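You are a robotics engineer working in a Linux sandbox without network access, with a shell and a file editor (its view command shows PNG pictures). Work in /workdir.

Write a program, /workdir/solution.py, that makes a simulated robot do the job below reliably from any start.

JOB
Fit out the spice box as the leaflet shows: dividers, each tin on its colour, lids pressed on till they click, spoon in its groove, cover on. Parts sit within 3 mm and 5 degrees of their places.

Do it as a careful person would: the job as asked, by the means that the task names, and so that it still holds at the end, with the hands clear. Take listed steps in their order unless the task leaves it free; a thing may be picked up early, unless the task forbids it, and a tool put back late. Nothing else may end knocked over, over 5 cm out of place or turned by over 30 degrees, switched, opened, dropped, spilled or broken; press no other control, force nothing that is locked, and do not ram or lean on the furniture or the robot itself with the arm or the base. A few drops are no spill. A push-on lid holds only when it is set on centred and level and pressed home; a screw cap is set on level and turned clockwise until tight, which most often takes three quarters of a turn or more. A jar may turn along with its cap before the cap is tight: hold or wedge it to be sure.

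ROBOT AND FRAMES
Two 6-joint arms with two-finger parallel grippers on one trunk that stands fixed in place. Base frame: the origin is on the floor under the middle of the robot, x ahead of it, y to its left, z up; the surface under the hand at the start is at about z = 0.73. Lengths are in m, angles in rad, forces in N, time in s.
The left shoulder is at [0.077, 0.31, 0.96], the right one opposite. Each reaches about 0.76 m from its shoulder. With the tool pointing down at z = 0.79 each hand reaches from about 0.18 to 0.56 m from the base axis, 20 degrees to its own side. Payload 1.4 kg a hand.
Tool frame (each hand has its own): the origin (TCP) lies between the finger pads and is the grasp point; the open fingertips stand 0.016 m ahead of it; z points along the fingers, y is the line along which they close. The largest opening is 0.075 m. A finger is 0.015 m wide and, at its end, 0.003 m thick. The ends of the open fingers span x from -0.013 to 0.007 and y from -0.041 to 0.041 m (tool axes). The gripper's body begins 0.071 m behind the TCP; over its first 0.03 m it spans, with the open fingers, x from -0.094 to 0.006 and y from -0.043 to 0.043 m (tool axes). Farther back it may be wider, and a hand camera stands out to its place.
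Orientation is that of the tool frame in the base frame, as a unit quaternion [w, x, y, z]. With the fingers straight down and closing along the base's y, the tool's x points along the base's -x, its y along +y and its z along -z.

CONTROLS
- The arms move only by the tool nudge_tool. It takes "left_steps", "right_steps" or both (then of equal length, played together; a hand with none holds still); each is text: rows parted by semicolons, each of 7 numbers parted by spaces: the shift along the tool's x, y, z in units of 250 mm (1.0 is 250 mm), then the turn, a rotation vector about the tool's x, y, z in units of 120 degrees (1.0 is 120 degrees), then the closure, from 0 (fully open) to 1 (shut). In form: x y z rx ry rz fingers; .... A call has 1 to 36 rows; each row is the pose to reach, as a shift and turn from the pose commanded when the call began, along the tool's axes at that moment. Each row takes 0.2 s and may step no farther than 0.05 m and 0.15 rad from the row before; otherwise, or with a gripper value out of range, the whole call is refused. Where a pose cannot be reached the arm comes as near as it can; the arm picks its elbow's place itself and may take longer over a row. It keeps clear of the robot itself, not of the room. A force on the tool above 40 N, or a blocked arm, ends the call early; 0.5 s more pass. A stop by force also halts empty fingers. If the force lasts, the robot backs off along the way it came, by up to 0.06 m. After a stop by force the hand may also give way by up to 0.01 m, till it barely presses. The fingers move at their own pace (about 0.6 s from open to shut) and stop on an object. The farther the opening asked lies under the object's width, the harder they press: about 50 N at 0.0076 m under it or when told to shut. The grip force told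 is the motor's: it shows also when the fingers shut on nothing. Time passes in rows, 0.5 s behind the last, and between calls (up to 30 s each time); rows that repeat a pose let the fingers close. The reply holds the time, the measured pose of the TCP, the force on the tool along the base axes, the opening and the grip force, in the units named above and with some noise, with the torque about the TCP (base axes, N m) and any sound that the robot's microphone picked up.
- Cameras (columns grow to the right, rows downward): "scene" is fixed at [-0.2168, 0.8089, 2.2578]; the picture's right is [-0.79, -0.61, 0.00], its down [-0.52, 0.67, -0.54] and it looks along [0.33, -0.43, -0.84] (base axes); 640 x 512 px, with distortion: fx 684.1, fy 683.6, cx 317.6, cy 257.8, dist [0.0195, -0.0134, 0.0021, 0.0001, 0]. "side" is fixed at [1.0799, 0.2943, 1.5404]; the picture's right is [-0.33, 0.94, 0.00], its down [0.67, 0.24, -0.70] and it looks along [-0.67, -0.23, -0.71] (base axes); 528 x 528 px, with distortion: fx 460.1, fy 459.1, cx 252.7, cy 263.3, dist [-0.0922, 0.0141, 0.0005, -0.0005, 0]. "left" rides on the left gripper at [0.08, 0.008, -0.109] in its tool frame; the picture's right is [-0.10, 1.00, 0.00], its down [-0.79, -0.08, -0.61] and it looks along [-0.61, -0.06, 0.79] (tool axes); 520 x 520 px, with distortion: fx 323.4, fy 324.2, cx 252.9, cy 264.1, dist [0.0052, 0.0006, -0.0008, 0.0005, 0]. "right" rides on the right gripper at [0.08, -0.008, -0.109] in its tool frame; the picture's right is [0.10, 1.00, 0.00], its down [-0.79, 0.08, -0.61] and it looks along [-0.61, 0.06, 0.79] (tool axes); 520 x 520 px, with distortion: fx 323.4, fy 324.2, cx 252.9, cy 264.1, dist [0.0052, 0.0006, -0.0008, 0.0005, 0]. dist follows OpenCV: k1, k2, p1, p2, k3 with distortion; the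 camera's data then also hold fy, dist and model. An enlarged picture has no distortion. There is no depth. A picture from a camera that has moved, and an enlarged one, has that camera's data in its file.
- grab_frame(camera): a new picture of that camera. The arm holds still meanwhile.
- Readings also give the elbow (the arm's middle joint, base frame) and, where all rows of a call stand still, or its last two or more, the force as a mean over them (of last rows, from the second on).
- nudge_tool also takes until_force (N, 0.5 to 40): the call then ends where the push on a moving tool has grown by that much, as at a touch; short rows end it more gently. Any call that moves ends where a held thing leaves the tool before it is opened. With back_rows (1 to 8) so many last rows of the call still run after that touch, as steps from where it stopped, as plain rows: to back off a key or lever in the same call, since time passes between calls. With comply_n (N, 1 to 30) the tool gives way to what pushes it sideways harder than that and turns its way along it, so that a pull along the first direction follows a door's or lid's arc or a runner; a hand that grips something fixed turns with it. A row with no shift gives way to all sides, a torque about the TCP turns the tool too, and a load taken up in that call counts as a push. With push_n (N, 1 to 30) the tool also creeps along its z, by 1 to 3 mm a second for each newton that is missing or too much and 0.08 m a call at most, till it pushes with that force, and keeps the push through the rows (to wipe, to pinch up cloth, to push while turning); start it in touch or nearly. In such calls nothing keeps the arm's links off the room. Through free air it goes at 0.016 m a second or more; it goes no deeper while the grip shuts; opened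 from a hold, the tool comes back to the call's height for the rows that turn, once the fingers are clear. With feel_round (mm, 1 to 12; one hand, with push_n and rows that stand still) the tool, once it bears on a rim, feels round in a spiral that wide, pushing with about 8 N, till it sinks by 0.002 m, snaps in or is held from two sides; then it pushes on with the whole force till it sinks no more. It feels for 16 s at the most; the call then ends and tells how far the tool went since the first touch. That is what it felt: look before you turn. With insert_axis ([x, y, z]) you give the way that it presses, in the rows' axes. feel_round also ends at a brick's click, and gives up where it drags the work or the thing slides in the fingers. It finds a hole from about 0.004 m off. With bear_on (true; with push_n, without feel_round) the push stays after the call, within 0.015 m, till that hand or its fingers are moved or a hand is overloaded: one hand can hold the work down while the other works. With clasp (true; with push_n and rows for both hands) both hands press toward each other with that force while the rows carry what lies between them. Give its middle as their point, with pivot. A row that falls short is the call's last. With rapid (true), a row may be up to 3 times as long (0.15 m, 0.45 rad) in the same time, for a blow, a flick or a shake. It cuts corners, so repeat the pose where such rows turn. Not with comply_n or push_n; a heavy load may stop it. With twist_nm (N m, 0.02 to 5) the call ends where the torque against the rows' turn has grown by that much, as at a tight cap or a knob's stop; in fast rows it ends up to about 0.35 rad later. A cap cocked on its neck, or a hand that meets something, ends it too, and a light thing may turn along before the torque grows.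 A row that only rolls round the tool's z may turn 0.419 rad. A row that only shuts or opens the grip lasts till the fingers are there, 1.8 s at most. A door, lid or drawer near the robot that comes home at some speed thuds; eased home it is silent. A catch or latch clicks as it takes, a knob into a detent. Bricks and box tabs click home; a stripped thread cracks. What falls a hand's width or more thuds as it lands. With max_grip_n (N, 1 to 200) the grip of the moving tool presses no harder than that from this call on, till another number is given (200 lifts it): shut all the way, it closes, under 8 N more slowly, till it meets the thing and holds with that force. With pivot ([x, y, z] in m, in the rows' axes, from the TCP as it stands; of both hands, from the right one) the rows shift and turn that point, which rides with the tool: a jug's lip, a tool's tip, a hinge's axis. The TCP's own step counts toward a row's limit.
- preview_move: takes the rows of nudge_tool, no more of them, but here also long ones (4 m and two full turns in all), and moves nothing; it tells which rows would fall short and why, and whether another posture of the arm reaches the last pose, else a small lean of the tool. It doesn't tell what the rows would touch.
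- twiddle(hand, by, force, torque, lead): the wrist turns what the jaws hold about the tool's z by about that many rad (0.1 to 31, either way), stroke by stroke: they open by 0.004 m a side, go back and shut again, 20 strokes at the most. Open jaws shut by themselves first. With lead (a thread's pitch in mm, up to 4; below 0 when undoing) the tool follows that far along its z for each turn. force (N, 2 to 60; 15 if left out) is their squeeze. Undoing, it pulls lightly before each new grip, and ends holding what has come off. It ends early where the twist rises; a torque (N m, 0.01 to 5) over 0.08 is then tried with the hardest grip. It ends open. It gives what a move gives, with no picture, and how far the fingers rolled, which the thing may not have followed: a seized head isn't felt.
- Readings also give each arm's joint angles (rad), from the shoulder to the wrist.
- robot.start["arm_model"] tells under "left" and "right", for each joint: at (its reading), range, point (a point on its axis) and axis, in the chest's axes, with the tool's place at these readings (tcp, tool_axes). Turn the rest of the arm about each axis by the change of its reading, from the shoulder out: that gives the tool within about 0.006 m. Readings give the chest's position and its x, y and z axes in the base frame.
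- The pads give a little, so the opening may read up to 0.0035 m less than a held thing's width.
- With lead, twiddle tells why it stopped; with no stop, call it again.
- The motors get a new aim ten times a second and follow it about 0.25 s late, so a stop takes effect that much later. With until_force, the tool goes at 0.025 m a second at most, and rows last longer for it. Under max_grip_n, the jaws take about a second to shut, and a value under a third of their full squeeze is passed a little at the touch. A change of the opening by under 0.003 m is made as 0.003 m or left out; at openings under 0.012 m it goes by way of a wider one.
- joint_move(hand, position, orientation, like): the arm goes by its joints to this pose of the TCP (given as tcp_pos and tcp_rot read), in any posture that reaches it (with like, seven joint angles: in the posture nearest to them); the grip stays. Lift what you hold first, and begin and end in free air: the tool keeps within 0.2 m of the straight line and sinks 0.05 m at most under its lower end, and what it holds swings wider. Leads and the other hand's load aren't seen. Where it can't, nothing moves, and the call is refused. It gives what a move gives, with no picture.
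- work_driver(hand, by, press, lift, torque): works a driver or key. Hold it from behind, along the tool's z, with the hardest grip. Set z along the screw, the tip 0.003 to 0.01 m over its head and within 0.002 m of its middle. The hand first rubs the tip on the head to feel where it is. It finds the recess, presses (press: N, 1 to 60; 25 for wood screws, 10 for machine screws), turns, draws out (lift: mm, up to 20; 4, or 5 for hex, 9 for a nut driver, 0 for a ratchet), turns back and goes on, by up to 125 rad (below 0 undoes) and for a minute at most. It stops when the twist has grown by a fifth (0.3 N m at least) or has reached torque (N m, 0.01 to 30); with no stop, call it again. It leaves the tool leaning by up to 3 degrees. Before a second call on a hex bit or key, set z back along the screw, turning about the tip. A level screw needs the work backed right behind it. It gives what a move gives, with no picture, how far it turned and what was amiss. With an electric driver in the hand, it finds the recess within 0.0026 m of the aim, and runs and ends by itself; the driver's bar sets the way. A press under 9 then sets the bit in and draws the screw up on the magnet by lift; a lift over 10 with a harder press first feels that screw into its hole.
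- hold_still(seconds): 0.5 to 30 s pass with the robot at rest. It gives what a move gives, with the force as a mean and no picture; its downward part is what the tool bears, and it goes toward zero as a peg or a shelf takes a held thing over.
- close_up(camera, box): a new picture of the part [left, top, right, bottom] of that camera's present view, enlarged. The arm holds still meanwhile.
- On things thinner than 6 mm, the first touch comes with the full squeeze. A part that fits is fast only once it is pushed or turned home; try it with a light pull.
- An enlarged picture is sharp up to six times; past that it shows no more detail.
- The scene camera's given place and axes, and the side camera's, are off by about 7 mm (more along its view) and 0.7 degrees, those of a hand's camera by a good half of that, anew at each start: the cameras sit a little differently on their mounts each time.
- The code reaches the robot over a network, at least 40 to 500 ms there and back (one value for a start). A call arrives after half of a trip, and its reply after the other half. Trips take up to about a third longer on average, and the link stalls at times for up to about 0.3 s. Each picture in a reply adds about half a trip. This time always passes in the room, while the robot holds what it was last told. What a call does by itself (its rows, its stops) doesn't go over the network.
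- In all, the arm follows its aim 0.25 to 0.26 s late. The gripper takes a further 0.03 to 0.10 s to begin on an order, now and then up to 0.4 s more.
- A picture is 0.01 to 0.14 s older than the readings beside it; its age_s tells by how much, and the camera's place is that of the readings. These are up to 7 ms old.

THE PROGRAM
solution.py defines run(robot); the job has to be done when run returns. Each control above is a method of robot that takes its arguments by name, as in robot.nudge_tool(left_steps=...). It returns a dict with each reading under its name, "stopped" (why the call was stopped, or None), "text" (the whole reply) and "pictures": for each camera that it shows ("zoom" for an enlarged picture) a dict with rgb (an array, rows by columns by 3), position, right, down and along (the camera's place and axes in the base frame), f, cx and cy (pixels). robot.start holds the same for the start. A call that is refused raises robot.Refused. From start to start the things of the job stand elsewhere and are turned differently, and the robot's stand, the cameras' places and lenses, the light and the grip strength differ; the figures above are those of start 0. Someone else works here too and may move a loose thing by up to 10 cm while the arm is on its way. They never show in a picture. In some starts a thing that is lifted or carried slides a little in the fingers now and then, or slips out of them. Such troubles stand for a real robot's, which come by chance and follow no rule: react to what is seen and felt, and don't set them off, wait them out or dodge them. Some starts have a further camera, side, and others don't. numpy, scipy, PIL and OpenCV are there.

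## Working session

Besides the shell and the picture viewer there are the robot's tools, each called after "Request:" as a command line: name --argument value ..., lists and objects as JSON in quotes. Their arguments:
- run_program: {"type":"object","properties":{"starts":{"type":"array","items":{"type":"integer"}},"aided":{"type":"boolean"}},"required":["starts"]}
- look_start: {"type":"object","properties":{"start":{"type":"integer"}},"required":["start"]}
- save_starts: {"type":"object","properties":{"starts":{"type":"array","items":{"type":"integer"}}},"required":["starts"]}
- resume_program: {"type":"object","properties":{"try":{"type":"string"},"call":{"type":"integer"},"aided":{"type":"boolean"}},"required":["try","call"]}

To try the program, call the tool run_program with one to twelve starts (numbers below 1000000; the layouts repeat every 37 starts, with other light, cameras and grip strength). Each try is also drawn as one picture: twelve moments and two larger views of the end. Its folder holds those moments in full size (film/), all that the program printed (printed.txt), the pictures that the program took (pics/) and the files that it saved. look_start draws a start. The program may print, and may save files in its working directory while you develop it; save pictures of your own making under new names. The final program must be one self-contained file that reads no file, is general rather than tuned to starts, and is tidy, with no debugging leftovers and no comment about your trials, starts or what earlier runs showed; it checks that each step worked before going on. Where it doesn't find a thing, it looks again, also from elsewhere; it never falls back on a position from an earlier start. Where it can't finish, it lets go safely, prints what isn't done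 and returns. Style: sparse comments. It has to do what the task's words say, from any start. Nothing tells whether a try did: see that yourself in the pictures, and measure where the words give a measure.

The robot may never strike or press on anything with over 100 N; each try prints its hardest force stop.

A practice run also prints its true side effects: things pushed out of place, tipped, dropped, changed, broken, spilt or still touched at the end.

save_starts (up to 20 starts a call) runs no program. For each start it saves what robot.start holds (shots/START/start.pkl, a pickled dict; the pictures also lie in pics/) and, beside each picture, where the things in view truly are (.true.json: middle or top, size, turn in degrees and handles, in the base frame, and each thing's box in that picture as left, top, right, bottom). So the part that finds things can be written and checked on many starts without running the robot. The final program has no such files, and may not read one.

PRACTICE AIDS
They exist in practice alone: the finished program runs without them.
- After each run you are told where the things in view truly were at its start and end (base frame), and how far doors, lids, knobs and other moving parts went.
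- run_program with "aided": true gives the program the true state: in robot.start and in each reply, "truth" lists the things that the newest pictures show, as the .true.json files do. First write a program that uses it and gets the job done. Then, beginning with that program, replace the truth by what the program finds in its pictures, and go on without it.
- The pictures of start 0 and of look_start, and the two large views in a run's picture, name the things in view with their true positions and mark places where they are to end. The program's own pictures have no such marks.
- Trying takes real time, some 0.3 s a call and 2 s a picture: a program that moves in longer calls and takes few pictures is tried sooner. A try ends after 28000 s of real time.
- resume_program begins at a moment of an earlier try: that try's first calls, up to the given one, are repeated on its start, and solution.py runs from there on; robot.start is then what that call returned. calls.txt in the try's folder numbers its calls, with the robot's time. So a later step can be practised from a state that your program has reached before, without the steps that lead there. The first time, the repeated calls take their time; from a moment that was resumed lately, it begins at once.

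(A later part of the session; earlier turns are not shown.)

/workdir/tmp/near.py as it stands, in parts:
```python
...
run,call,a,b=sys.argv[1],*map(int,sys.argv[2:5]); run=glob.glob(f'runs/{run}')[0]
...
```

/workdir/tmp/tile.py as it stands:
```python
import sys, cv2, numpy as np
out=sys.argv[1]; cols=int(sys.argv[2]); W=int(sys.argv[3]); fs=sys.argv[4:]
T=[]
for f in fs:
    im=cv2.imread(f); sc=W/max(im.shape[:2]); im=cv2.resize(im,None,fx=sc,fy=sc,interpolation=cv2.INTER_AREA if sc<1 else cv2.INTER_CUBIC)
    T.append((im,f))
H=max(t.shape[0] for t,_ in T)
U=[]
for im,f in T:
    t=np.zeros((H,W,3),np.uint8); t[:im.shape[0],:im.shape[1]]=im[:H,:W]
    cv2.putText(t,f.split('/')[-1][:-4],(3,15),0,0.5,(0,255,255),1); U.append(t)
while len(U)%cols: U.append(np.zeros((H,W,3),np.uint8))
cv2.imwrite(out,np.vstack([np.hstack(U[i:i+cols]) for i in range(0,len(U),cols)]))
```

```bash
cd /workdir && sed -n 225,284p runs/069_start179/notes.txt | cut -c1-170; ls runs/069_start179/pics | sed -n 1,400p | tr '\n' ' ' | cut -c1-100; cat tmp/near.py; cat runs/069_start179/calls.txt | sed -n 518,536p
```

```text
lid of the red tin right final cost 1.03 lean 25 bend 2.47 0.96 t 948.4 call 510
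 seen 0.84/85 0.3 2.0 1.8 -0.0 0.0 0.0 z -1.5 c 513
 seen 0.80/60 -1.3 -1.8 1.7 0.0 -0.0 -0.0 z 0.2 c 515
 down -1.2 [-4.5, -1.3, 21.6]
 trim 1 -0.4 0.1 -9.8 0.1
TROUBLE the fingers do not get to the lid of the red tin c 517
lid of the red tin right final cost 1.14 lean 25 bend 2.37 0.96 t 971.1 call 518
 seen 0.98/98 0.2 0.2 -0.3 -0.1 0.0 -0.0 z -0.1 c 520
 seen 0.94/73 0.2 0.1 1.1 -0.0 0.0 -0.0 z 1.1 c 522
 down -1.5 [-1.8, 1.6, 6.6]
 trim 2 -0.6 0.3 -3.4 -0.1
 grip 0.0133 51.3
SHORT t: 993.0
TROUBLE the right hand has lost its hold c 528
  sync right True [0.1 1.1 0.2 0.7 0.1 0.2]
   guess 0.64 0.14 gap -2 [ 382.1 -241.1   11.9] tilt 50 0.18/17 0.29/27
   guess 0.64 0.00 gap -11 [ 387.9 -242.6    0.5] tilt 44 0.27/25 0.34/32
   guess 0.61 0.09 gap 13 [ 373.1 -247.4   27.8] tilt 54 0.30/13 0.11/10
   guess 0.60 0.00 gap 109 [440.3 -99.4 129. ] tilt 21 0.36/18 0.06/4
   guess 0.58 0.00 gap 108 [ 451.5 -111.   120.6] tilt 3 0.35/9 0.12/7
   guess 0.58 0.00 gap 106 [ 461.4 -100.7  136. ] tilt 21 0.23/8 0.00/0
 find lid of the red tin 0 2 0.00 0.00 False c 534
  sync left True [1.8 0.2 0.  0.8 0.  0.9]
   guess 0.65 0.00 gap 34 [480.8 288.   79.9] tilt 29 0.24/7 0.34/27
   guess 0.64 0.00 gap 39 [468.5 288.5  90.7] tilt 41 0.23/7 0.38/16
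   guess 0.64 0.00 gap 27 [497.8 299.6  77.8] tilt 49 0.26/8 0.18/11
   guess 0.63 0.00 gap 34 [484.  285.8  75.7] tilt 27 0.33/10 0.41/34
   guess 0.63 0.00 gap 51 [468.4 286.8 108.9] tilt 47 0.27/7 0.14/13
   guess 0.61 0.00 gap 49 [466.2 283.  104.1] tilt 31 0.28/7 0.18/17
 find lid of the red tin 1 4 0.00 0.00 False c 540
   guess 0.59 0.12 gap -20 [591.3 279.2  83.1] tilt 31 0.24/13 0.23/22
   guess 0.58 0.14 gap -12 [582.7 273.7  88.2] tilt 23 0.47/20 0.18/17
   guess 0.57 0.11 gap -1 [570.7 276.3  94. ] tilt 22 0.44/19 0.12/11
   guess 0.56 0.00 gap 28 [549.  288.7 119.5] tilt 25 0.28/15 0.24/22
   guess 0.55 0.00 gap 51 [533.3 278.4 134.8] tilt 18 0.36/15 0.20/18
   guess 0.55 0.00 gap 54 [527.6 282.7 131.4] tilt 18 0.09/7 0.22/20
 find lid of the red tin 2 6 0.00 0.00 False c 544
   guess 0.68 0.00 gap 106 [436.1  28.3 137.8] tilt 48 0.27/16 0.00/0
   guess 0.68 0.00 gap 97 [434.6  52.6 129.5] tilt 7 0.25/9 0.00/0
   guess 0.68 0.00 gap 101 [443.6  37.4 137.7] tilt 53 0.36/16 0.00/0
   guess 0.67 0.00 gap 106 [450.1  25.1 132.3] tilt 52 0.36/17 0.00/0
   guess 0.67 0.00 gap 102 [441.2  37.5 129.3] tilt 21 0.21/11 0.00/0
   guess 0.67 0.00 gap 108 [444.7  22.  133.6] tilt 68 0.29/16 0.00/0
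 find lid of the red tin 3 8 0.00 0.00 False c 548
   guess 0.58 0.14 gap 2 [570.4 106.7  94.5] tilt 29 0.25/7 0.28/28
   guess 0.56 0.11 gap -6 [580.9  99.8  83.2] tilt 35 0.19/9 0.24/22
   guess 0.55 0.16 gap -7 [540.2 238.6  13.8] tilt 57 0.20/11 0.61/20
   guess 0.54 0.10 gap 10 [568.4  96.7 101.6] tilt 43 0.29/10 0.18/17
   guess 0.54 0.07 gap -2 [535.  240.1  28.9] tilt 31 0.21/9 0.11/6
   guess 0.53 0.13 gap 12 [568.5 109.8  97.6] tilt 21 0.32/10 0.29/29
 find lid of the red tin 4 10 0.00 0.00 False c 552
   guess 0.70 0.25 gap 7 [132.2   2.4  -0.2] tilt 2 0.00/0 0.74/14
   guess 0.57 0.00 gap 74 [421.9  76.8 118. ] tilt 59 0.21/21 0.00/0
   guess 0.50 0.00 gap 57 [297.8  24.9  63.4] tilt 31 0.00/0 0.19/14
   guess 0.49 0.00 gap 92 [434.1  30.9 106.8] tilt 33 0.26/24 0.33/16
   guess 0.49 0.00 gap 83 [445.4  62.9 105.4] tilt 41 0.17/16 0.57/23
   guess 0.48 0.00 gap 101 [419.1  31.6 119.5] tilt 32 0.29/27 0.38/8
   guess 0.48 0.00 gap 99 [452.8  45.2 123.2] tilt 38 0.15/15 0.52/16
 find lid of the red tin 5 12 0.34 0.34 False c 557
TROUBLE the lid of the red tin is out of reach c 557
000_left.json 000_left.png 000_right.json 000_right.png 000_scene.json 000_scene.png 000_side.json 0
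"""pictures of a final run round a call: near.py RUNDIR call before after"""
import sys,os,glob,subprocess
run,call,a,b=sys.argv[1],*map(int,sys.argv[2:5]); run=glob.glob(f'runs/{run}')[0]
calls=[l.split() for l in open(run+'/calls.txt')]
pics=sorted(glob.glob(run+'/pics/*.png'),key=lambda p:int(os.path.basename(p).split('_')[0]))
looks=[int(c[0]) for c in calls if c[3] in('grab_frame','close_up')]
pics=pics[len(pics)-len(looks):]
k=sum(n<call for n in looks); sel=list(zip(looks,pics))[max(k-a,0):k+b]
print([(n,os.path.basename(p)) for n,p in sel]); print(' '.join(f'{c[0]}:{c[1]}:{c[3][:5]}' for c in calls[sel[0][0]-1:sel[-1][0]]))
subprocess.run(['./py','tmp/tile.py',sys.argv[5] if len(sys.argv)>5 else 'tmp/a.png','4','400',*[p for n,p in sel]])
518 971.1 s nudge_tool
519 978.5 s nudge_tool
520 978.6 s grab_frame
521 983.3 s nudge_tool
522 983.4 s grab_frame
523 985.1 s nudge_tool
524 986.2 s nudge_tool
525 987.4 s nudge_tool
526 988.7 s nudge_tool
527 990.4 s nudge_tool
528 993.0 s nudge_tool
529 993.8 s nudge_tool
530 994.7 s joint_move
531 999.1 s nudge_tool
532 999.3 s grab_frame
533 1004.0 s nudge_tool
534 1004.2 s grab_frame
535 1011.3 s nudge_tool
536 1015.3 s nudge_tool
```

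```bash
cd /workdir && cat src/grasps.py
```

```text
from arm import *  #dev
from things import *  #dev
from plan0 import *  #dev

LEANS = np.radians(np.arange(-30, 56, 5))
TIP = np.array([0, 0, 0.0157])


class Grasp:
    """The tool's pose in a thing's frame, with the thing's width there and the opening to come with.

    The thing is set down at the pose `slant` from the one in which it is to come to rest.
    """

    def __init__(self, T, width=0.0, wide=0.0, cost=0.0, slant=np.eye(4)):
        self.T, self.width, self.wide, self.loose, self.cost = T, width, wide, min(width + 0.008, wide), cost
        self.lean, self.slant = np.arccos(-T[2, 2]), slant


def pinch(x, foot, yaw, lean, width, wide, cost=0.0):
    """A grasp at x along the thing, with the fingertips' lowest corner at the height foot."""
    R = pointing(yaw, lean)
    height = foot + 0.0052 * np.cos(lean) + 0.0055 * abs(np.sin(lean))
    cost += 4 * lean ** 2 + 30 * max(abs(lean) - 0.45, 0) ** 2
    return Grasp(frame([x, 0, height] - R @ [0, 0, 0.0105], R), width, wide, cost)


# Grasps at the very end of the spoon's handle.
RAKES = [pinch(-0.049, 0, 0, lean, 0.006, 0.02, 1.1) for lean in (0.7, 0.8)]


def grasps_for(thing):
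    if thing.kind == "divider":
        best = 0.072 - thing.radius
        return [pinch(x, 0.004, 0, lean, 0.005, 0.019, 25 * abs(x - best) + 4 * lean ** 2) for lean in LEANS[2:-4]
                for x in best + np.arange(-0.05, 0.021, 0.01) if abs(x) < 0.7 * thing.radius]
    if thing.kind == "tin":
        return [pinch(0, 0.0305, 0, lean, 0.047, 0.066) for lean in LEANS]
    if thing.kind == "lid":
        return [pinch(0, 0.0112, 0, lean, 0.0143, 0.032) for lean in LEANS]
    if thing.kind == "spoon":
        ways = itertools.product(np.arange(-0.035, 0.02, 0.01), turns(2), LEANS[:-3])
        return [pinch(x, 0, yaw, lean, 0.006, 0.02, 20 * abs(x - 0.005)) for x, yaw, lean in ways] + RAKES
    return [pinch(0, 0.0555, yaw, lean, 0.0224, 0.045, 4 * lean ** 2) for yaw in turns(18) for lean in LEANS[3:-4]]


def righting_grasps(thing):
    """Grasps across a tin or a lid that has toppled; let go at a slant on the edge of its foot, it rocks upright."""
    z, r, most = (0.029, 0.0235, 0.55) if thing.kind == "tin" else (0.004, 0.025, 0.85)
    grasps = []
    for side, lean, slant in itertools.product((1, -1), (0.2, 0.5, 0.7, 0.85), (0.5 * most, most)):
        R, edge = pointing(0, side * (lean + slant)), flat(side * r, 0)
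        grasps.append(Grasp(frame([0, 0, z] - R @ [0, 0, 0.0115], R), 2 * r, 2 * r + 0.014, slant + lean ** 2,
                            edge @ frame(R=rot([0, side * slant, 0])) @ inv(edge)))
    return grasps


def strokes(arm, thing):
    """Ways to draw a thing nearer: the first pose of what draws it, its shifts from there, and the cost.

    The shut fingers draw the box from behind its near wall.
    The spoon rakes a lid in by its knob, which it holds in the hollow between bowl and handle.
    """
    out = np.r_[unit(thing.T[:2, 3] - arm.chain.base), 0]
    bearing, found = np.arctan2(out[1], out[0]), []
    if thing.kind == "box":
        inner = -thing.T[:2, :2].T @ out[:2]
        point = apply(thing.T, np.r_[inner * np.min([0.073, 0.043] / np.abs(inner)), 0.014])
        for lean, length in itertools.product((0.2, 0.3, 0.4), (0.05, 0.035)):
            R = pointing(bearing, lean)
            found.append((frame(point - R @ TIP, R), np.outer([0, 0.25, 0.5, 0.75, 1], -length * out), lean - 40 * length))
        return found
    ways = (1, -1), (0, 0.15, -0.15, 0.35, -0.35, 0.55, -0.55), (0, 0.07), (0.11, 0.085, 0.06)
    for side, skew, pitch, length, (along, slope) in itertools.product(*ways, ((0.013, 0.75), (0.018, 0.57), (0.024, 0.36))):
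        knob = flat(*thing.T[:3, 3] + UP * 0.011, bearing + skew)
        way = length * np.array([-np.sin(slope), side * np.cos(slope), 0])
        legs = np.vstack([np.zeros(3), np.outer([0, 0.2, 0.5, 0.75, 1], way) + [0, side * 0.014, 0]]) @ knob[:3, :3].T
        S = knob @ frame(R=rot([0, -pitch, 0])) @ flat(-along, -side * 0.018)
        found.append((S, legs, 30 * arm.span(frame(legs[-1]) @ thing.T) + 200 * along + 2 * pitch - 21))
    return found


def stroke_effort(world, arm, thing, T, legs):
    """What speaks against a stroke of the hand from T, and against the thing's way before it."""
    (P, room), others = hand_points(0.0), world.others(thing, world.spoon)
    outline = apply(thing.T, thing.shape.rows[::3, 0]) * [1, 1, 0] + UP * (TABLE + 0.002)
    cost = strain(arm, T, 0.1) + strain(arm, frame(legs[-1]) @ T, 0.1) + world.misgiving(T)
    for way in (legs[-1], legs[-3], np.zeros(3)) if np.isfinite(cost) else ():
        gap = world.clearance(apply(frame(way) @ T, P), room, thing, world.spoon)
        free = min(world.distance(outline + way, others).min(), (outline + way)[:, 1].min() - world.edge - 0.01)
        if gap < 0.002 or way.any() and free < 0.002:
            return np.inf
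        cost += 50 * (max(0.008 - gap, 0) + max(0.008 - free, 0))
    return cost


def best_stroke(world, arm, thing, hold):
    """The cost, the tool's first pose and the shifts of the best stroke; hold is the tool's pose in what draws."""
    best = np.inf, None, None
    for S, legs, cost in sorted(strokes(arm, thing), key=lambda stroke: stroke[2]):
        if cost < best[0]:
            best = min(best, (cost + stroke_effort(world, arm, thing, S @ hold, legs), S @ hold, legs), key=lambda b: b[0])
    return best


def lookouts(world, arm, point):
    """Two poses from which an arm sees this point of the table from different sides."""
    bearing, found = np.arctan2(*(point[:2] - arm.chain.base)[::-1]), []
    for yaw, lean, roll in itertools.product((0, 0.5, -0.5, 1, -1), np.arange(-0.45, 0.8, 0.15), (0, 0.3, -0.3)):
        T = gazing(arm, point, pointing(bearing + yaw, lean) @ rot([roll, 0, 0]), 0.32)
        eye = apply(T, arm.mount[:3, 3])
        if T[2, 3] > TABLE + 0.14 and min(T[0, 3], eye[0]) > 0.21 and world.headroom(T) > 0.03:
            found.append((strain(arm, T, 0) + 10 * np.sum((eye - point)[:2] ** 2) + 0.1 * yaw ** 2, eye, T))
    pairs = list(itertools.combinations([f for f in found if f[0] < 1.5], 2))
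    pair = min(pairs, key=lambda p: p[0][0] + p[1][0] + 8 * max(0.2 - np.linalg.norm(p[0][1] - p[1][1]), 0), default=())
    return [T for _, _, T in pair]


def blindness(world, arm, trip, eye):
    """What speaks against watching a divider from this eye: one should see its side, past the hand that holds it."""
    T, seat = watch_pose(arm, eye, trip.box.T[:3, 3]), raised(trip.box.T @ trip.seat, 0.02)
    tool, half = seat @ trip.grasp.T, trip.thing.radius
    apart = hand_shape().distance(apply(inv(tool) @ T, hand_points(OPEN)[0])).min()
    if apart < 0.075 or world.headroom(T) < 0.03 or not arm.reaches(T, 0.05):
        return np.inf
    top = apply(inv(trip.grasp.T), np.linspace([-half, 0, 0.026], [half, 0, 0.026], 25))
    hidden = hand_shape().hides(apply(inv(tool), eye), top, 0.005).mean()
    side = abs(unit(eye[:2] - seat[:2, 3]) @ seat[:2, 1])
    trip.why = getattr(trip, "why", "") + " %.0f/%.1f" % (25 * (1 - hidden), side)  #dev
    return 2 * max(hidden - 0.65, 0) + 0.5 * max(0.4 - side, 0)


def strain(arm, T, care):
    """What speaks against the posture that holds the tool at T; infinite where it is out of reach."""
    idle = PARK["right" if arm.name == "left" else "left"]
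    if np.linalg.norm(apply(T, [[0, 0, 0], [0.08, 0, -0.11], [0, 0, -0.2]])[:, :2] - idle[:2], axis=1).min() < 0.2:
        return np.inf
    slack = arm.slack(T)
    if slack > 0.05:
        slack = min(slack, arm.slack(raised(T, 0.03)) + 0.02)
    if slack < 0.05:
        return np.inf
    q = arm.posture(T)
    bend = 2 * np.arccos(min(np.cos(arm.chain.bend(q) / 2) + 0.012, 0.997))
    return 30 * max(0.2 - slack, 0) ** 2 + 0.05 * q[5] ** 2 + care * (1 / np.sin(min(bend, np.pi / 2)) - 1) ** 2


def efforts(world, arm, thing, grasps, T, placing, before=None):
    """For each grasp of a thing at T: the least cost, and the pose in which the hand then has the thing.

    Grasps that failed `before` are passed over. Near the robot, a flat thing may be rolled a little in taking it.
    """
    rolls = (0, -0.08, 0.08, -0.16, 0.16) if thing.kind in ("divider", "spoon") and T[0, 3] < 0.3 and not placing else (0,)
    stances = [thing.stand(T) @ frame(R=rot(UP * yaw) @ rot([roll, 0, 0])) for yaw in thing.symmetry for roll in rolls]
    found = [(np.inf, None)] * len(grasps)
    for k, grasp in enumerate(grasps):
        if before and before[k][1] is None:
            continue
        P, room = hand_points(grasp.loose if placing else grasp.wide)
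        best = found[k]
        poses = [S @ grasp.slant if placing else S for S in stances]
        askew = [0, 20, 0] if placing or not thing.astray else [1.5, 20, 0]
        costs = [askew @ (S @ grasp.T)[2, :3] ** 2 + strain(arm, S @ grasp.T, 2.0 if placing else 0.4) for S in poses]
        for cost, S in sorted(zip(costs, poses), key=lambda s: s[0]):
            if cost >= best[0]:
                break
            gap, berth = world.clearance(apply(S @ grasp.T, P), room, thing), arm.berth(S @ grasp.T, P)
            if gap > 0.001 and berth > (0.006 if placing else -0.005):
                cost += 150 * max(0.005 - gap, 0) + 120 * max(0.018 - berth, 0) + world.misgiving(S @ grasp.T)
                cost += 30 * arm.blinded(S @ grasp.T)
                best = min(best, (cost, S), key=lambda b: b[0])
        found[k] = best
    return found


class Trip:
    """The cheapest way for one arm to bring a thing from one pose to another, given the efforts at both."""

    def __init__(self, arm, thing, grasps, picks, places, care=1.0):
        costs = [care * g.cost + a[0] + b[0] for g, a, b in zip(grasps, picks, places)]
        k = int(np.argmin(costs))
        self.arm, self.thing, self.cost, self.grasp = arm, thing, costs[k], grasps[k]
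        self.source, self.target = picks[k][1], places[k][1]
        self.final, self.inside, self.errand, self.faults = False, False, None, 0

    def goal(self, height=0.0, offset=np.eye(4)):
        """The tool's pose that holds the thing so high over its seat."""
        return raised(self.box.T @ self.seat @ offset @ inv(self.held), height)
```

View /workdir/runs/069_start179/film.png

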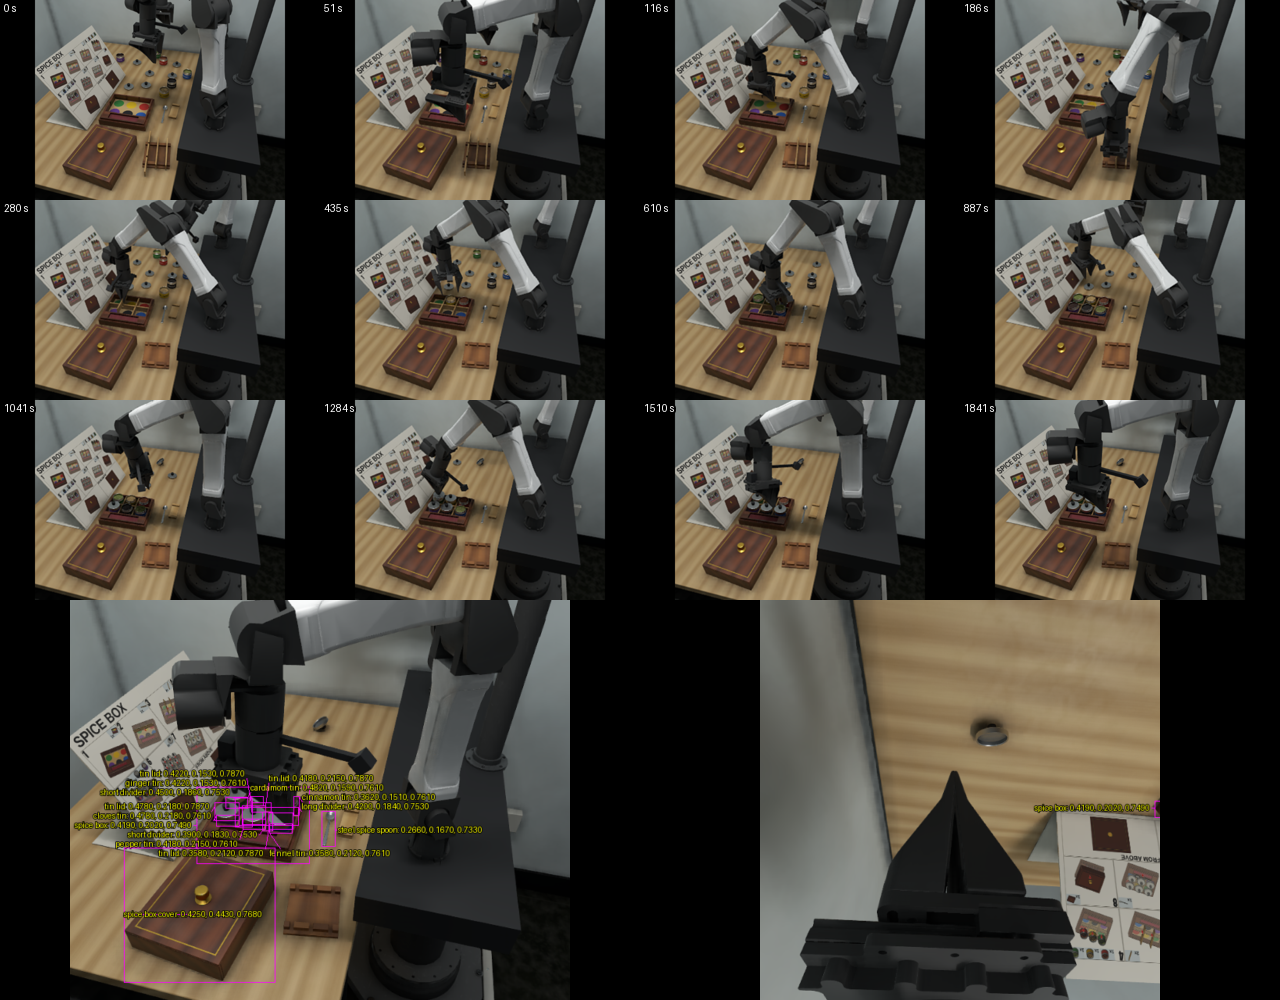

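```bash
cd /workdir && cat src/arm.py
```

```text
from kin import *  #dev
from shapes import *  #dev

OPEN = 0.075
ROW = np.array([0.25] * 3 + [np.radians(120)] * 3)
MASSES = np.array([0, 1.4, 0.98, 0.46, 0.35, 0.7])
# Errors of an arm: six joint zeros, the give of four joints under load, and the place and tilt of its foot.
ERROR_MEAN = np.r_[np.radians([0, 0.26, -0.77, 0.3, 0, 0, 0.05, 0.13, 0.54, 1]), 0.002, -0.001, -0.0027, 0, -0.0145]
ERROR_SPREAD = np.r_[np.radians([0.5, 0.25, 0.3, 2.5, 2, 2.5, 0.02, 0.07, 0.1, 0.2]), 0.012, 0.004, 0.002, 0.004, 0.006]
# How far each joint may rest from its aim, held by friction.
PLAY = np.radians([0.15, 0.25, 0.3, 0.48, 0.5, 0.53])

# The plate that carries the arms, as the motors keep clear of it and as the cameras see it.
PLATE = np.array([[-0.3, -0.46, 0.79], [0.15, 0.46, 0.86]])
PLATE_POINTS = lattice(PLATE[0], PLATE[1] + [0.018, 0, 0], 0.02)
# How far each joint gives under a torque, per N m.
GIVE = np.radians([0.15, 0.22, 0.32, 6.0, 6.4, 5.7])


class Trouble(Exception):
    pass


class Missing(Trouble):
    def __init__(self, thing):
        super().__init__(f"the {thing.name} is not where it was")
        self.thing = thing


def raised(T, height):
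    return frame(UP * height) @ T


class Link:
    """The robot, with its latest readings."""

    def __init__(self, robot):
        self.robot, self.last, self.sounds, self.unsure = robot, robot.start, "", set()

    def call(self, control, **arguments):
        try:
            reply = getattr(self.robot, control)(**arguments)
        except self.robot.Refused as refusal:
            raise Trouble(f"{control} was refused: {refusal}")
        if "left_tcp_pos" in reply:
            self.last = reply
        self.sounds += str(reply.get("heard") or "")
        return reply


class Arm:
    """One arm. Poses are true poses of the TCP unless they are called told."""

    def __init__(self, link, name):
        self.link, self.name = link, name
        self.chain = Chain(link.last, name)
        self.mount = MOUNT[name]
        self.errors = ERROR_MEAN.copy()
        self.aim = self.told()
        self.lens, self.skew, self.holding = None, np.eye(4), 0
        self.closure = float(np.clip(1 - self.reading("opening") / OPEN, 0, 1))

    def reading(self, what):
        return self.link.last[f"{self.name}_{what}"]

    def told(self):
        return frame(self.reading("tcp_pos"), from_quat(self.reading("tcp_rot")))

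    def sensitivity(self, told):
        """The tool's shift and turn, in base axes, for each of the arm's errors."""
        q = self.chain.joints(told)
        P, A, T = self.chain.axes(q)
        centres = np.array([P[0], (P[1] + P[2]) / 2, (P[2] + P[3]) / 2, (P[3] + P[4]) / 2, P[5],
                            apply(T, [-0.03, 0, -0.11])])
        torque = [A[i] @ np.cross(MASSES[i:] @ (centres[i:] - P[i]), -9.81 * UP) for i in range(1, 5)]
        J = np.vstack([np.cross(A, T[:3, 3] - P).T, A.T])
        tilt = np.vstack([np.cross(np.eye(3)[:2], T[:3, 3] - P[0]).T, np.eye(3)[:, :2]])
        return q, np.hstack([J, J[:, 1:5] * torque, np.eye(6)[:, :3], tilt]), np.array(torque)

    def mounting(self):
        foot = frame(self.chain.point[0])
        return foot @ twist(np.r_[self.errors[10:], 0]) @ inv(foot)

    def true(self, told):
        q, _, torque = self.sensitivity(told)
        bent = q + self.errors[:6] + np.r_[0, self.errors[6:10] * torque, 0]
        return self.skew @ self.mounting() @ self.chain.fk(bent) @ inv(self.chain.fk(q)) @ told

    def order(self, T):
        told = T
        for _ in range(3):
            told = told @ inv(self.true(told)) @ T
        return told

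    def pose(self):
        return self.true(self.told())

    def posture(self, T):
        return self.chain.joints(inv(self.mounting()) @ T)

    def slack(self, T):
        q = self.posture(T)
        return min(self.chain.slack(q - self.errors[:6]), self.chain.slack(q) + 0.05)

    def span(self, T):
        """How far T is from the shoulder, seen from above."""
        return float(np.linalg.norm(T[:2, 3] - self.chain.base))

    def reaches(self, T, margin=0.06):
        return self.slack(T) > margin

    def berth(self, T, P):
        """The gap that the motors reckon between these points of the hand, on its way down, and the robot itself."""
        if T[0, 3] > 0.39:
            return 0.05
        P = apply(self.chain.fk(self.posture(T) - self.errors[:6]), P)
        shoulder = np.maximum(np.linalg.norm(P[:, :2] - self.chain.base, axis=1) - 0.045, PLATE[1, 2] - P[:, 2])
        plate = np.maximum((P - PLATE[1]).max(1), (PLATE[0] - P)[:, 1])
        return float(np.minimum(plate, shoulder).min())

    def blinded(self, T):
        """How far the plate stands in the camera's way to the fingers' place at T, from a little over it."""
        eye, (front, _, top) = apply(raised(T, 0.05), self.mount[:3, 3]), PLATE_POINTS.max(0)
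        return max(front + 0.015 - np.interp(top, [T[2, 3], eye[2]], [T[0, 3], eye[0]]), 0)

    def within_reach(self, T):
        """T, drawn in toward the shoulder or pushed out as far as it takes to reach it."""
        out = np.r_[unit(T[:2, 3] - self.chain.base), 0]
        for shift in np.r_[0, np.outer(np.arange(0.005, 0.2, 0.005), [-1, 1]).ravel()]:
            if self.reaches(frame(out * shift) @ T):
                return frame(out * shift) @ T
        return None

    def nearest(self, T):
        T = self.within_reach(T)
        if T is None:
            raise Trouble(f"a pose is out of the {self.name} arm's reach")
        return T

    def route(self, A, B, step=0.035):
        """Poses from A to B that turn about the vertical as far as they can, so that a load stays upright."""
        w, _, _, z = to_quat(B[:3, :3] @ A[:3, :3].T)
        turn = wrap(2 * np.arctan2(z, w))
        for turn in (turn, turn - 2 * np.pi * np.sign(turn)):
            rest = rotvec(A[:3, :3].T @ rot(-UP * turn) @ B[:3, :3])
            n = int(max(np.linalg.norm(B[:3, 3] - A[:3, 3]) / step, (abs(turn) + np.linalg.norm(rest)) / 0.13)) + 1
            path = [frame(A[:3, 3] + (B[:3, 3] - A[:3, 3]) * s, rot(UP * turn * s) @ A[:3, :3] @ rot(rest * s))
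                    for s in np.arange(1, n) / n]
            path = [T if self.reaches(T, 0.02) else self.within_reach(T) for T in path]
            if all(T is not None for T in path):
                return path + [B]
        raise Trouble(f"the {self.name} arm finds no way")

    def send(self, aims):
        """Play told poses as rows."""
        rows = [self.aim]
        for T in aims:
            d = untwist(inv(rows[-1]) @ T)
            n = int(max(np.linalg.norm(d[:3]) / 0.045, np.linalg.norm(d[3:]) / 0.145)) + 1
            rows += [rows[-1] @ twist(d * k / n) for k in range(1, n + 1)]
        for first in range(1, len(rows), 36):
            part = rows[first:first + 36]
            text = "; ".join(" ".join(f"{v:.5f}" for v in [*untwist(inv(self.aim) @ T) / ROW, self.closure])
                             for T in part)
            reply = self.link.call("nudge_tool", **{f"{self.name}_steps": text})
            self.aim, short = part[-1], reply["stopped"] or "out of reach" in reply["text"]
            if short:
                __import__("devkit").note("SHORT", reply["text"].split("\n")[0][:200])  #dev
                self.aim = self.told()
                self.link.unsure |= {"left", "right"} if reply["stopped"] else {self.name}
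            if self.reading("opening") < self.holding:
                raise Trouble(f"the {self.name} hand has lost its hold")
            if reply["stopped"]:
                raise Trouble(reply["stopped"])
            if short:
                return

    def follow(self, path):
        self.send([self.order(T) for T in path])

    def move(self, T, step=0.035, rest=2):
        self.follow(self.route(self.true(self.aim), T, step) + [T] * rest)

    def sync(self):
        """In free air, give the aim anew where a stop or a push has left it unknown."""
        astray = np.abs(self.chain.joints(self.aim) - np.array(self.reading("joint angles"))[JOINTS]) / PLAY
        if self.name in self.link.unsure or astray.max() > 5:
            __import__("devkit").note("  sync", self.name, self.name in self.link.unsure, astray)  #dev
            with contextlib.suppress(Trouble):
                self.link.call("joint_move", hand=self.name, position=self.aim[:3, 3].tolist(),
                               orientation=to_quat(self.aim[:3, :3]), like=self.reading("joint angles"))
                self.link.unsure.discard(self.name)

    def shaken(self, aims, sizes):
        """Told poses with every joint swung to and fro by so many times its play."""
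        swing = PLAY * [1, 0.6, -0.6, 1, 1, 1]
        return [self.chain.fk(self.chain.joints(T) + swing * size * (-1) ** (k // 2))
                for k, (T, size) in enumerate(zip(aims, sizes))]

    def wrist_turns(self, point, shift, yaw=0.0):
        """Turns of the three wrist joints that shift a point of the tool sideways and turn it about the vertical."""
        J = self.chain.jacobian(self.chain.joints(self.aim))
        J[:3] += np.cross(J[3:].T, self.aim[:3, :3] @ point).T
        return np.r_[0, 0, 0, np.linalg.solve(J[[0, 1, 5], 3:], np.r_[shift[:2], yaw])]

    def wiggle(self, aims, point, axes, sizes):
        """Go through told poses while the wrist sways a point along two level axes and about the vertical."""
        k = np.arange(1, len(aims) + 1)
        turns = np.array([self.wrist_turns(point, axes[:3, 0]), self.wrist_turns(point, axes[:3, 1]),
                          self.wrist_turns(point, 0 * UP, 1)])
        waves = np.sin(2 * np.pi * np.outer(k, [1 / 4.3, 1 / 8, 1 / 5.5])) * sizes @ turns
        fade = np.minimum((len(aims) - k) / 6, 1)
        self.send([self.chain.fk(self.chain.joints(T) + w * f) for T, w, f in zip(aims, waves, fade)])

    def line(self, shift, step):
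        n = int(np.linalg.norm(shift) / step) + 1
        return [frame(shift * k / n) @ self.aim for k in range(1, n + 1)]

    def slide(self, shift, step=0.004):
        self.send(self.line(np.asarray(shift, float), step))

    def lag(self, T):
        """T, moved out by as much as the hand trails inward on its way down."""
        return frame(0.0016 * np.r_[unit(T[:2, 3] - self.chain.base), 0]) @ T

    def descend(self, T, height):
        """Come down on T from this height, with the joints freed of their friction and their lag made up for."""
        top = self.nearest(raised(T, height))
        path = [self.order(P) for P in self.route(self.true(self.aim), top, 0.015)]
        path += self.shaken([path[-1]] * 9, np.linspace(2.5, 0, 9))
        self.send(path + [self.order(self.lag(P)) for P in self.route(top, T, 0.005)])

    def trim(self, T, point=(0, 0, 0), level=0.0007, upright=np.inf, tries=6):
        """Bring a point of the tool to where T has it: sideways by the light wrist joints, in height by the shoulder."""
        last = np.zeros(6)
        for attempt in range(tries + 1):
            now = self.pose()
            miss = np.r_[apply(T, point) - apply(now, point), rotvec(T[:3, :3] @ now[:3, :3].T)[2]]
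            high = abs(miss[2]) > upright
            if attempt == tries or (np.hypot(*miss[:2]) < level and abs(miss[3]) < 6 * level and not high):
                return miss
            q, aim = np.array(self.reading("joint angles"))[JOINTS], self.chain.joints(self.aim)
            J = self.chain.jacobian(q)
            J[:3] += np.cross(J[3:].T, now[:3, :3] @ point).T
            rows, joints = ([0, 1, 2, 3], [1, 3, 4, 5]) if high else ([0, 1, 3], [3, 4, 5])
            turn = np.zeros(6)
            turn[joints] = np.clip(np.linalg.solve(J[[0, 1, 2, 5]][np.ix_(rows, joints)], miss[rows]), -0.03, 0.03)
            way = np.sign(turn) * (np.abs(turn) > 0.001)
            ahead = np.where(way == last, np.clip(way * (aim - q), 0.8 * PLAY, 2 * PLAY), 0.8 * PLAY)
            goal, last = np.where(way != 0, q + turn + way * ahead, aim), np.where(way != 0, way, last)
            self.send([self.chain.fk(aim + (goal - aim) * s) for s in (0.6, 1)])

    def pressing(self, aim, point, force):
        """The aim that makes a point of the tool, at rest under this aim, press straight down with this force."""
        q = self.chain.joints(aim)
        J = self.chain.jacobian(q)
        return self.chain.fk(q - GIVE * force * (J[2] + np.cross(J[3:].T, aim[:3, :3] @ point)[:, 2]))

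    def grip(self, opening):
        self.closure = float(np.clip(1 - opening / OPEN, 0, 1))
        self.send([self.aim] * 2)

    def look(self, box=None):
        if box is None:
            view = self.lens = View(self.link.call("grab_frame", camera=self.name)["pictures"][self.name])
        else:
            view = View(self.link.call("close_up", camera=self.name, box=box)["pictures"]["zoom"])
        view.arm, view.opening = self, self.reading("opening")
        self.place(view)
        return view

    def zoom(self, P):
        """An enlarged picture of the points P."""
        uv = self.lens.pixels(apply(inv(self.pose() @ self.mount), P))
        half = np.clip(np.ptp(uv, axis=0).max() / 2 + 4, 44, 250)
        centre = np.clip((uv.min(0) + uv.max(0)) / 2, half, self.lens.w - half)
        return self.look([int(v) for v in (*(centre - half), *(centre + half))])

    def place(self, view):
        """Give a view its true pose and mark what the gripper and the plate hide."""
        view.tool = self.true(view.told @ inv(MOUNT[self.name]))
        view.T = view.tool @ self.mount
        view.blocked[:] = 0
        for part in gripper_parts(view.opening):
            view.block(apply(view.tool, part), 0.02)
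        view.block(apply(self.skew @ self.mounting(), PLATE_POINTS), 0.02)
```

```bash
cd /workdir && cat src/kin.py src/plan0.py; ./py tmp/near.py 069_start179 533 2 2 tmp/a.png; ./py tmp/near.py 069_start187 372 2 2 tmp/b.png; ./py -c "
import cv2,numpy as np
cv2.imwrite('tmp/a.png',np.vstack([cv2.imread('tmp/a.png'),cv2.imread('tmp/b.png')]))"
```

```text
from core import *  #dev

MOUNT = {"left": twist([0.08, 0.00796, -0.11, -0.49665, -0.54731, 1.60136]),
         "right": twist([0.08, -0.00796, -0.11, -0.53415, -0.4831, 1.41528])}
JOINTS = [0, 1, 3, 4, 5, 6]
STRETCHED = np.array([0, np.pi / 2, 0, 0, np.pi / 2, 0])
DOWN = np.diag([-1.0, 1.0, -1.0])


def pointing(yaw, lean=0.0):
    """Tool axes with the camera looking toward yaw and the fingers leaning that way."""
    return rot(UP * yaw) @ rot([0, -lean, 0]) @ DOWN


class Chain:
    """One arm's kinematics as its motors know them."""

    def __init__(self, start, name):
        m = start["arm_model"][name]
        chest = np.round(start["chest position"], 3)
        self.at = np.array(m["at"])[JOINTS]
        self.range = np.array(m["range"])[JOINTS]
        self.point = np.array(m["point"])[JOINTS] + chest
        self.axis = unit(np.array(m["axis"])[JOINTS])
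        self.tip = frame(np.array(m["tcp"]) + chest, orthonormal(np.array(m["tool_axes"]).T))
        links = self.links(STRETCHED)
        self.point = np.array([apply(T, p) for T, p in zip(links, self.point)])
        self.axis = np.round([T[:3, :3] @ a for T, a in zip(links, self.axis)])
        tip = links[-1] @ self.tip
        self.tip, self.at = frame(tip[:3, 3], np.round(tip[:3, :3])), STRETCHED
        self.base = self.point[0, :2].copy()
        self.wrist = apply(inv(self.tip), [self.point[4, 0], self.point[5, 1], self.point[5, 2]])

    def links(self, q):
        T, out = np.eye(4), []
        for p, a, turn in zip(self.point, self.axis, q - self.at):
            R = rot(a * turn)
            T = T @ frame(p - R @ p, R)
            out.append(T)
        return out

    def fk(self, q):
        return self.links(q)[-1] @ self.tip

    def axes(self, q):
        links = self.links(q)
        return (np.array([apply(T, p) for T, p in zip(links, self.point)]),
                np.array([T[:3, :3] @ a for T, a in zip(links, self.axis)]), links[-1] @ self.tip)

    def jacobian(self, q):
        P, A, T = self.axes(q)
        return np.vstack([np.cross(A, T[:3, 3] - P).T, A.T])

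    def joints(self, T):
        P = self.point
        W = apply(T, self.wrist)
        az = np.arctan2(W[1] - P[0, 1], W[0] - P[0, 0])
        R = rot(-UP * az) @ T[:3, :3]
        pitch, side = np.arctan2(-R[2, 2], R[0, 2]), np.arcsin(np.clip(R[1, 2], -1, 1))
        hand = P[4, 0] - P[3, 0]
        x = np.hypot(*(W[:2] - P[0, :2])) - (P[1, 0] - P[0, 0]) - hand * np.cos(pitch)
        z = W[2] - P[1, 2] + hand * np.sin(pitch)
        a, fore = P[2, 0] - P[1, 0], P[3] - P[2]
        b = np.hypot(fore[0], fore[2])
        c = np.clip((x * x + z * z - a * a - b * b) / (2 * a * b), -1, 1)
        bend = np.arccos(c)
        upper = np.arctan2(-z, x) - np.arctan2(b * np.sin(bend), a + b * c)
        elbow = bend + np.arctan2(fore[2], fore[0])
        rest = (rot([0, pitch, 0]) @ rot(UP * side)).T @ R @ self.tip[:3, :3].T
        roll = np.arctan2(rest[2, 1], rest[1, 1])
        return STRETCHED + [az * self.axis[0, 2], upper, elbow, wrap(pitch - upper - elbow),
                            side * self.axis[4, 2], roll * self.axis[5, 0]]

    def slack(self, q):
        """How far the joints are from a limit, or the elbow from being straight."""
        return min(*(q - self.range[:, 0]), *(self.range[:, 1] - q), (self.bend(q) - 0.26) / 2.7)

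    def bend(self, q):
        fore = self.point[3] - self.point[2]
        return q[2] - np.arctan2(fore[2], fore[0])
from arm import *  #dev

SURVEY = {"left": [(0.3, 0.1, 0.2), (0.3, 0.1, -0.15), (-0.4, -0.3, -0.15), (-0.4, -0.3, 0.3), (-0.9, -0.8, 0.1)],
          "right": [(0.2, -0.25, 0.3), (0.2, -0.1, -0.15), (0.8, 0.5, -0.15), (0.8, 0.3, 0.3), (0.8, 0.8, 0.25)]}
PARK = {"left": (0.27, 0.43, 1.0), "right": (0.29, -0.31, 1.0)}
# Places for the camera that watches the box, each with its cost.
WATCH = {"left": {(0.29, 0.47, 1.05): 0, (0.21, 0.3, 1.05): 0.04},
         "right": {(0.28, -0.28, 1.05): 0, (0.49, -0.26, 1.01): 0.04, (0.2, -0.22, 0.95): 0.2, (0.2, -0.13, 0.95): 0.22,
                   (0.54, -0.24, 0.95): 0.24}}
SEARCH = [(0.33, 0.42), (0.52, 0.42), (0.3, 0.15), (0.5, 0.15), (0.3, -0.08), (0.55, -0.08), (0.3, -0.3), (0.58, -0.3)]


def survey_pose(arm, bearing, yaw, lean):
    r = 0.29 + 0.2 * lean
    return frame(np.r_[arm.chain.base + r * np.array([np.cos(bearing), np.sin(bearing)]), 0.97], pointing(yaw, lean))


def park_pose(arm):
    return frame(PARK[arm.name], pointing(0, 0.1))


def watch_pose(arm, eye, point):
    way = point - eye
    R = pointing(np.arctan2(way[1], way[0]), np.arctan2(np.hypot(*way[:2]), -way[2]) - 0.32)
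    return frame(eye - R @ arm.mount[:3, 3], R)


def gazing(arm, point, R, distance, row=130):
    """The tool's pose with these axes from which its camera has the point in the given row."""
    ray = R @ arm.mount[:3, :3] @ unit([0, (row - 264) / 324, 1])
    return frame(point - distance * ray - R @ arm.mount[:3, 3], R)


def calibration_poses(arm, centre, count):
    """Poses that see the box and together tell the most about the arm's errors."""
    rng = np.random.default_rng(0)
    bearing = np.arctan2(*(centre[:2] - arm.chain.base)[::-1])
    poses = []
    for yaw, lean, side, distance in rng.uniform([-1.7, -0.25, -0.5, 0.25], [1.7, 0.55, 0.5, 0.36], (1500, 4)):
        T = gazing(arm, centre, pointing(bearing + yaw, lean) @ rot([side, 0, 0]), distance)
        steep = (T @ arm.mount)[2, 3] - centre[2] > 0.72 * distance
        if steep and T[2, 3] > TABLE + 0.14 and 0.27 < T[0, 3] < centre[0] + 0.02 and arm.reaches(T, 0.12):
            poses.append(T)
    rows = [arm.sensitivity(T)[1] * ERROR_SPREAD / np.repeat([0.0007, 0.002], 3)[:, None] for T in poses[:120]]
    info, chosen = np.eye(len(ERROR_SPREAD)), []
    for _ in range(count):
        best = int(np.argmax([np.linalg.slogdet(info + J.T @ J)[1] for J in rows]))
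        J = rows.pop(best)
        info += J.T @ J
        chosen.append(poses.pop(best))
    return sorted(chosen, key=lambda T: arm.chain.joints(T)[5])
[(522, '572_right.png'), (532, '583_right.png'), (534, '585_right.png'), (538, '589_left.png')]
522:983.4:grab_ 523:985.1:nudge 524:986.2:nudge 525:987.4:nudge 526:988.7:nudge 527:990.4:nudge 528:993.0:nudge 529:993.8:nudge 530:994.7:joint 531:999.1:nudge 532:999.3:grab_ 533:1004.0:nudge 534:1004.2:grab_ 535:1011.3:nudge 536:1015.3:nudge 537:1016.1:joint 538:1016.3:grab_
[(368, '410_right.png'), (370, '412_right.png'), (372, '415_right.png'), (374, '417_right.png')]
368:673.6:grab_ 369:678.0:nudge 370:678.2:grab_ 371:689.4:nudge 372:689.5:grab_ 373:694.8:nudge 374:694.9:grab_
```

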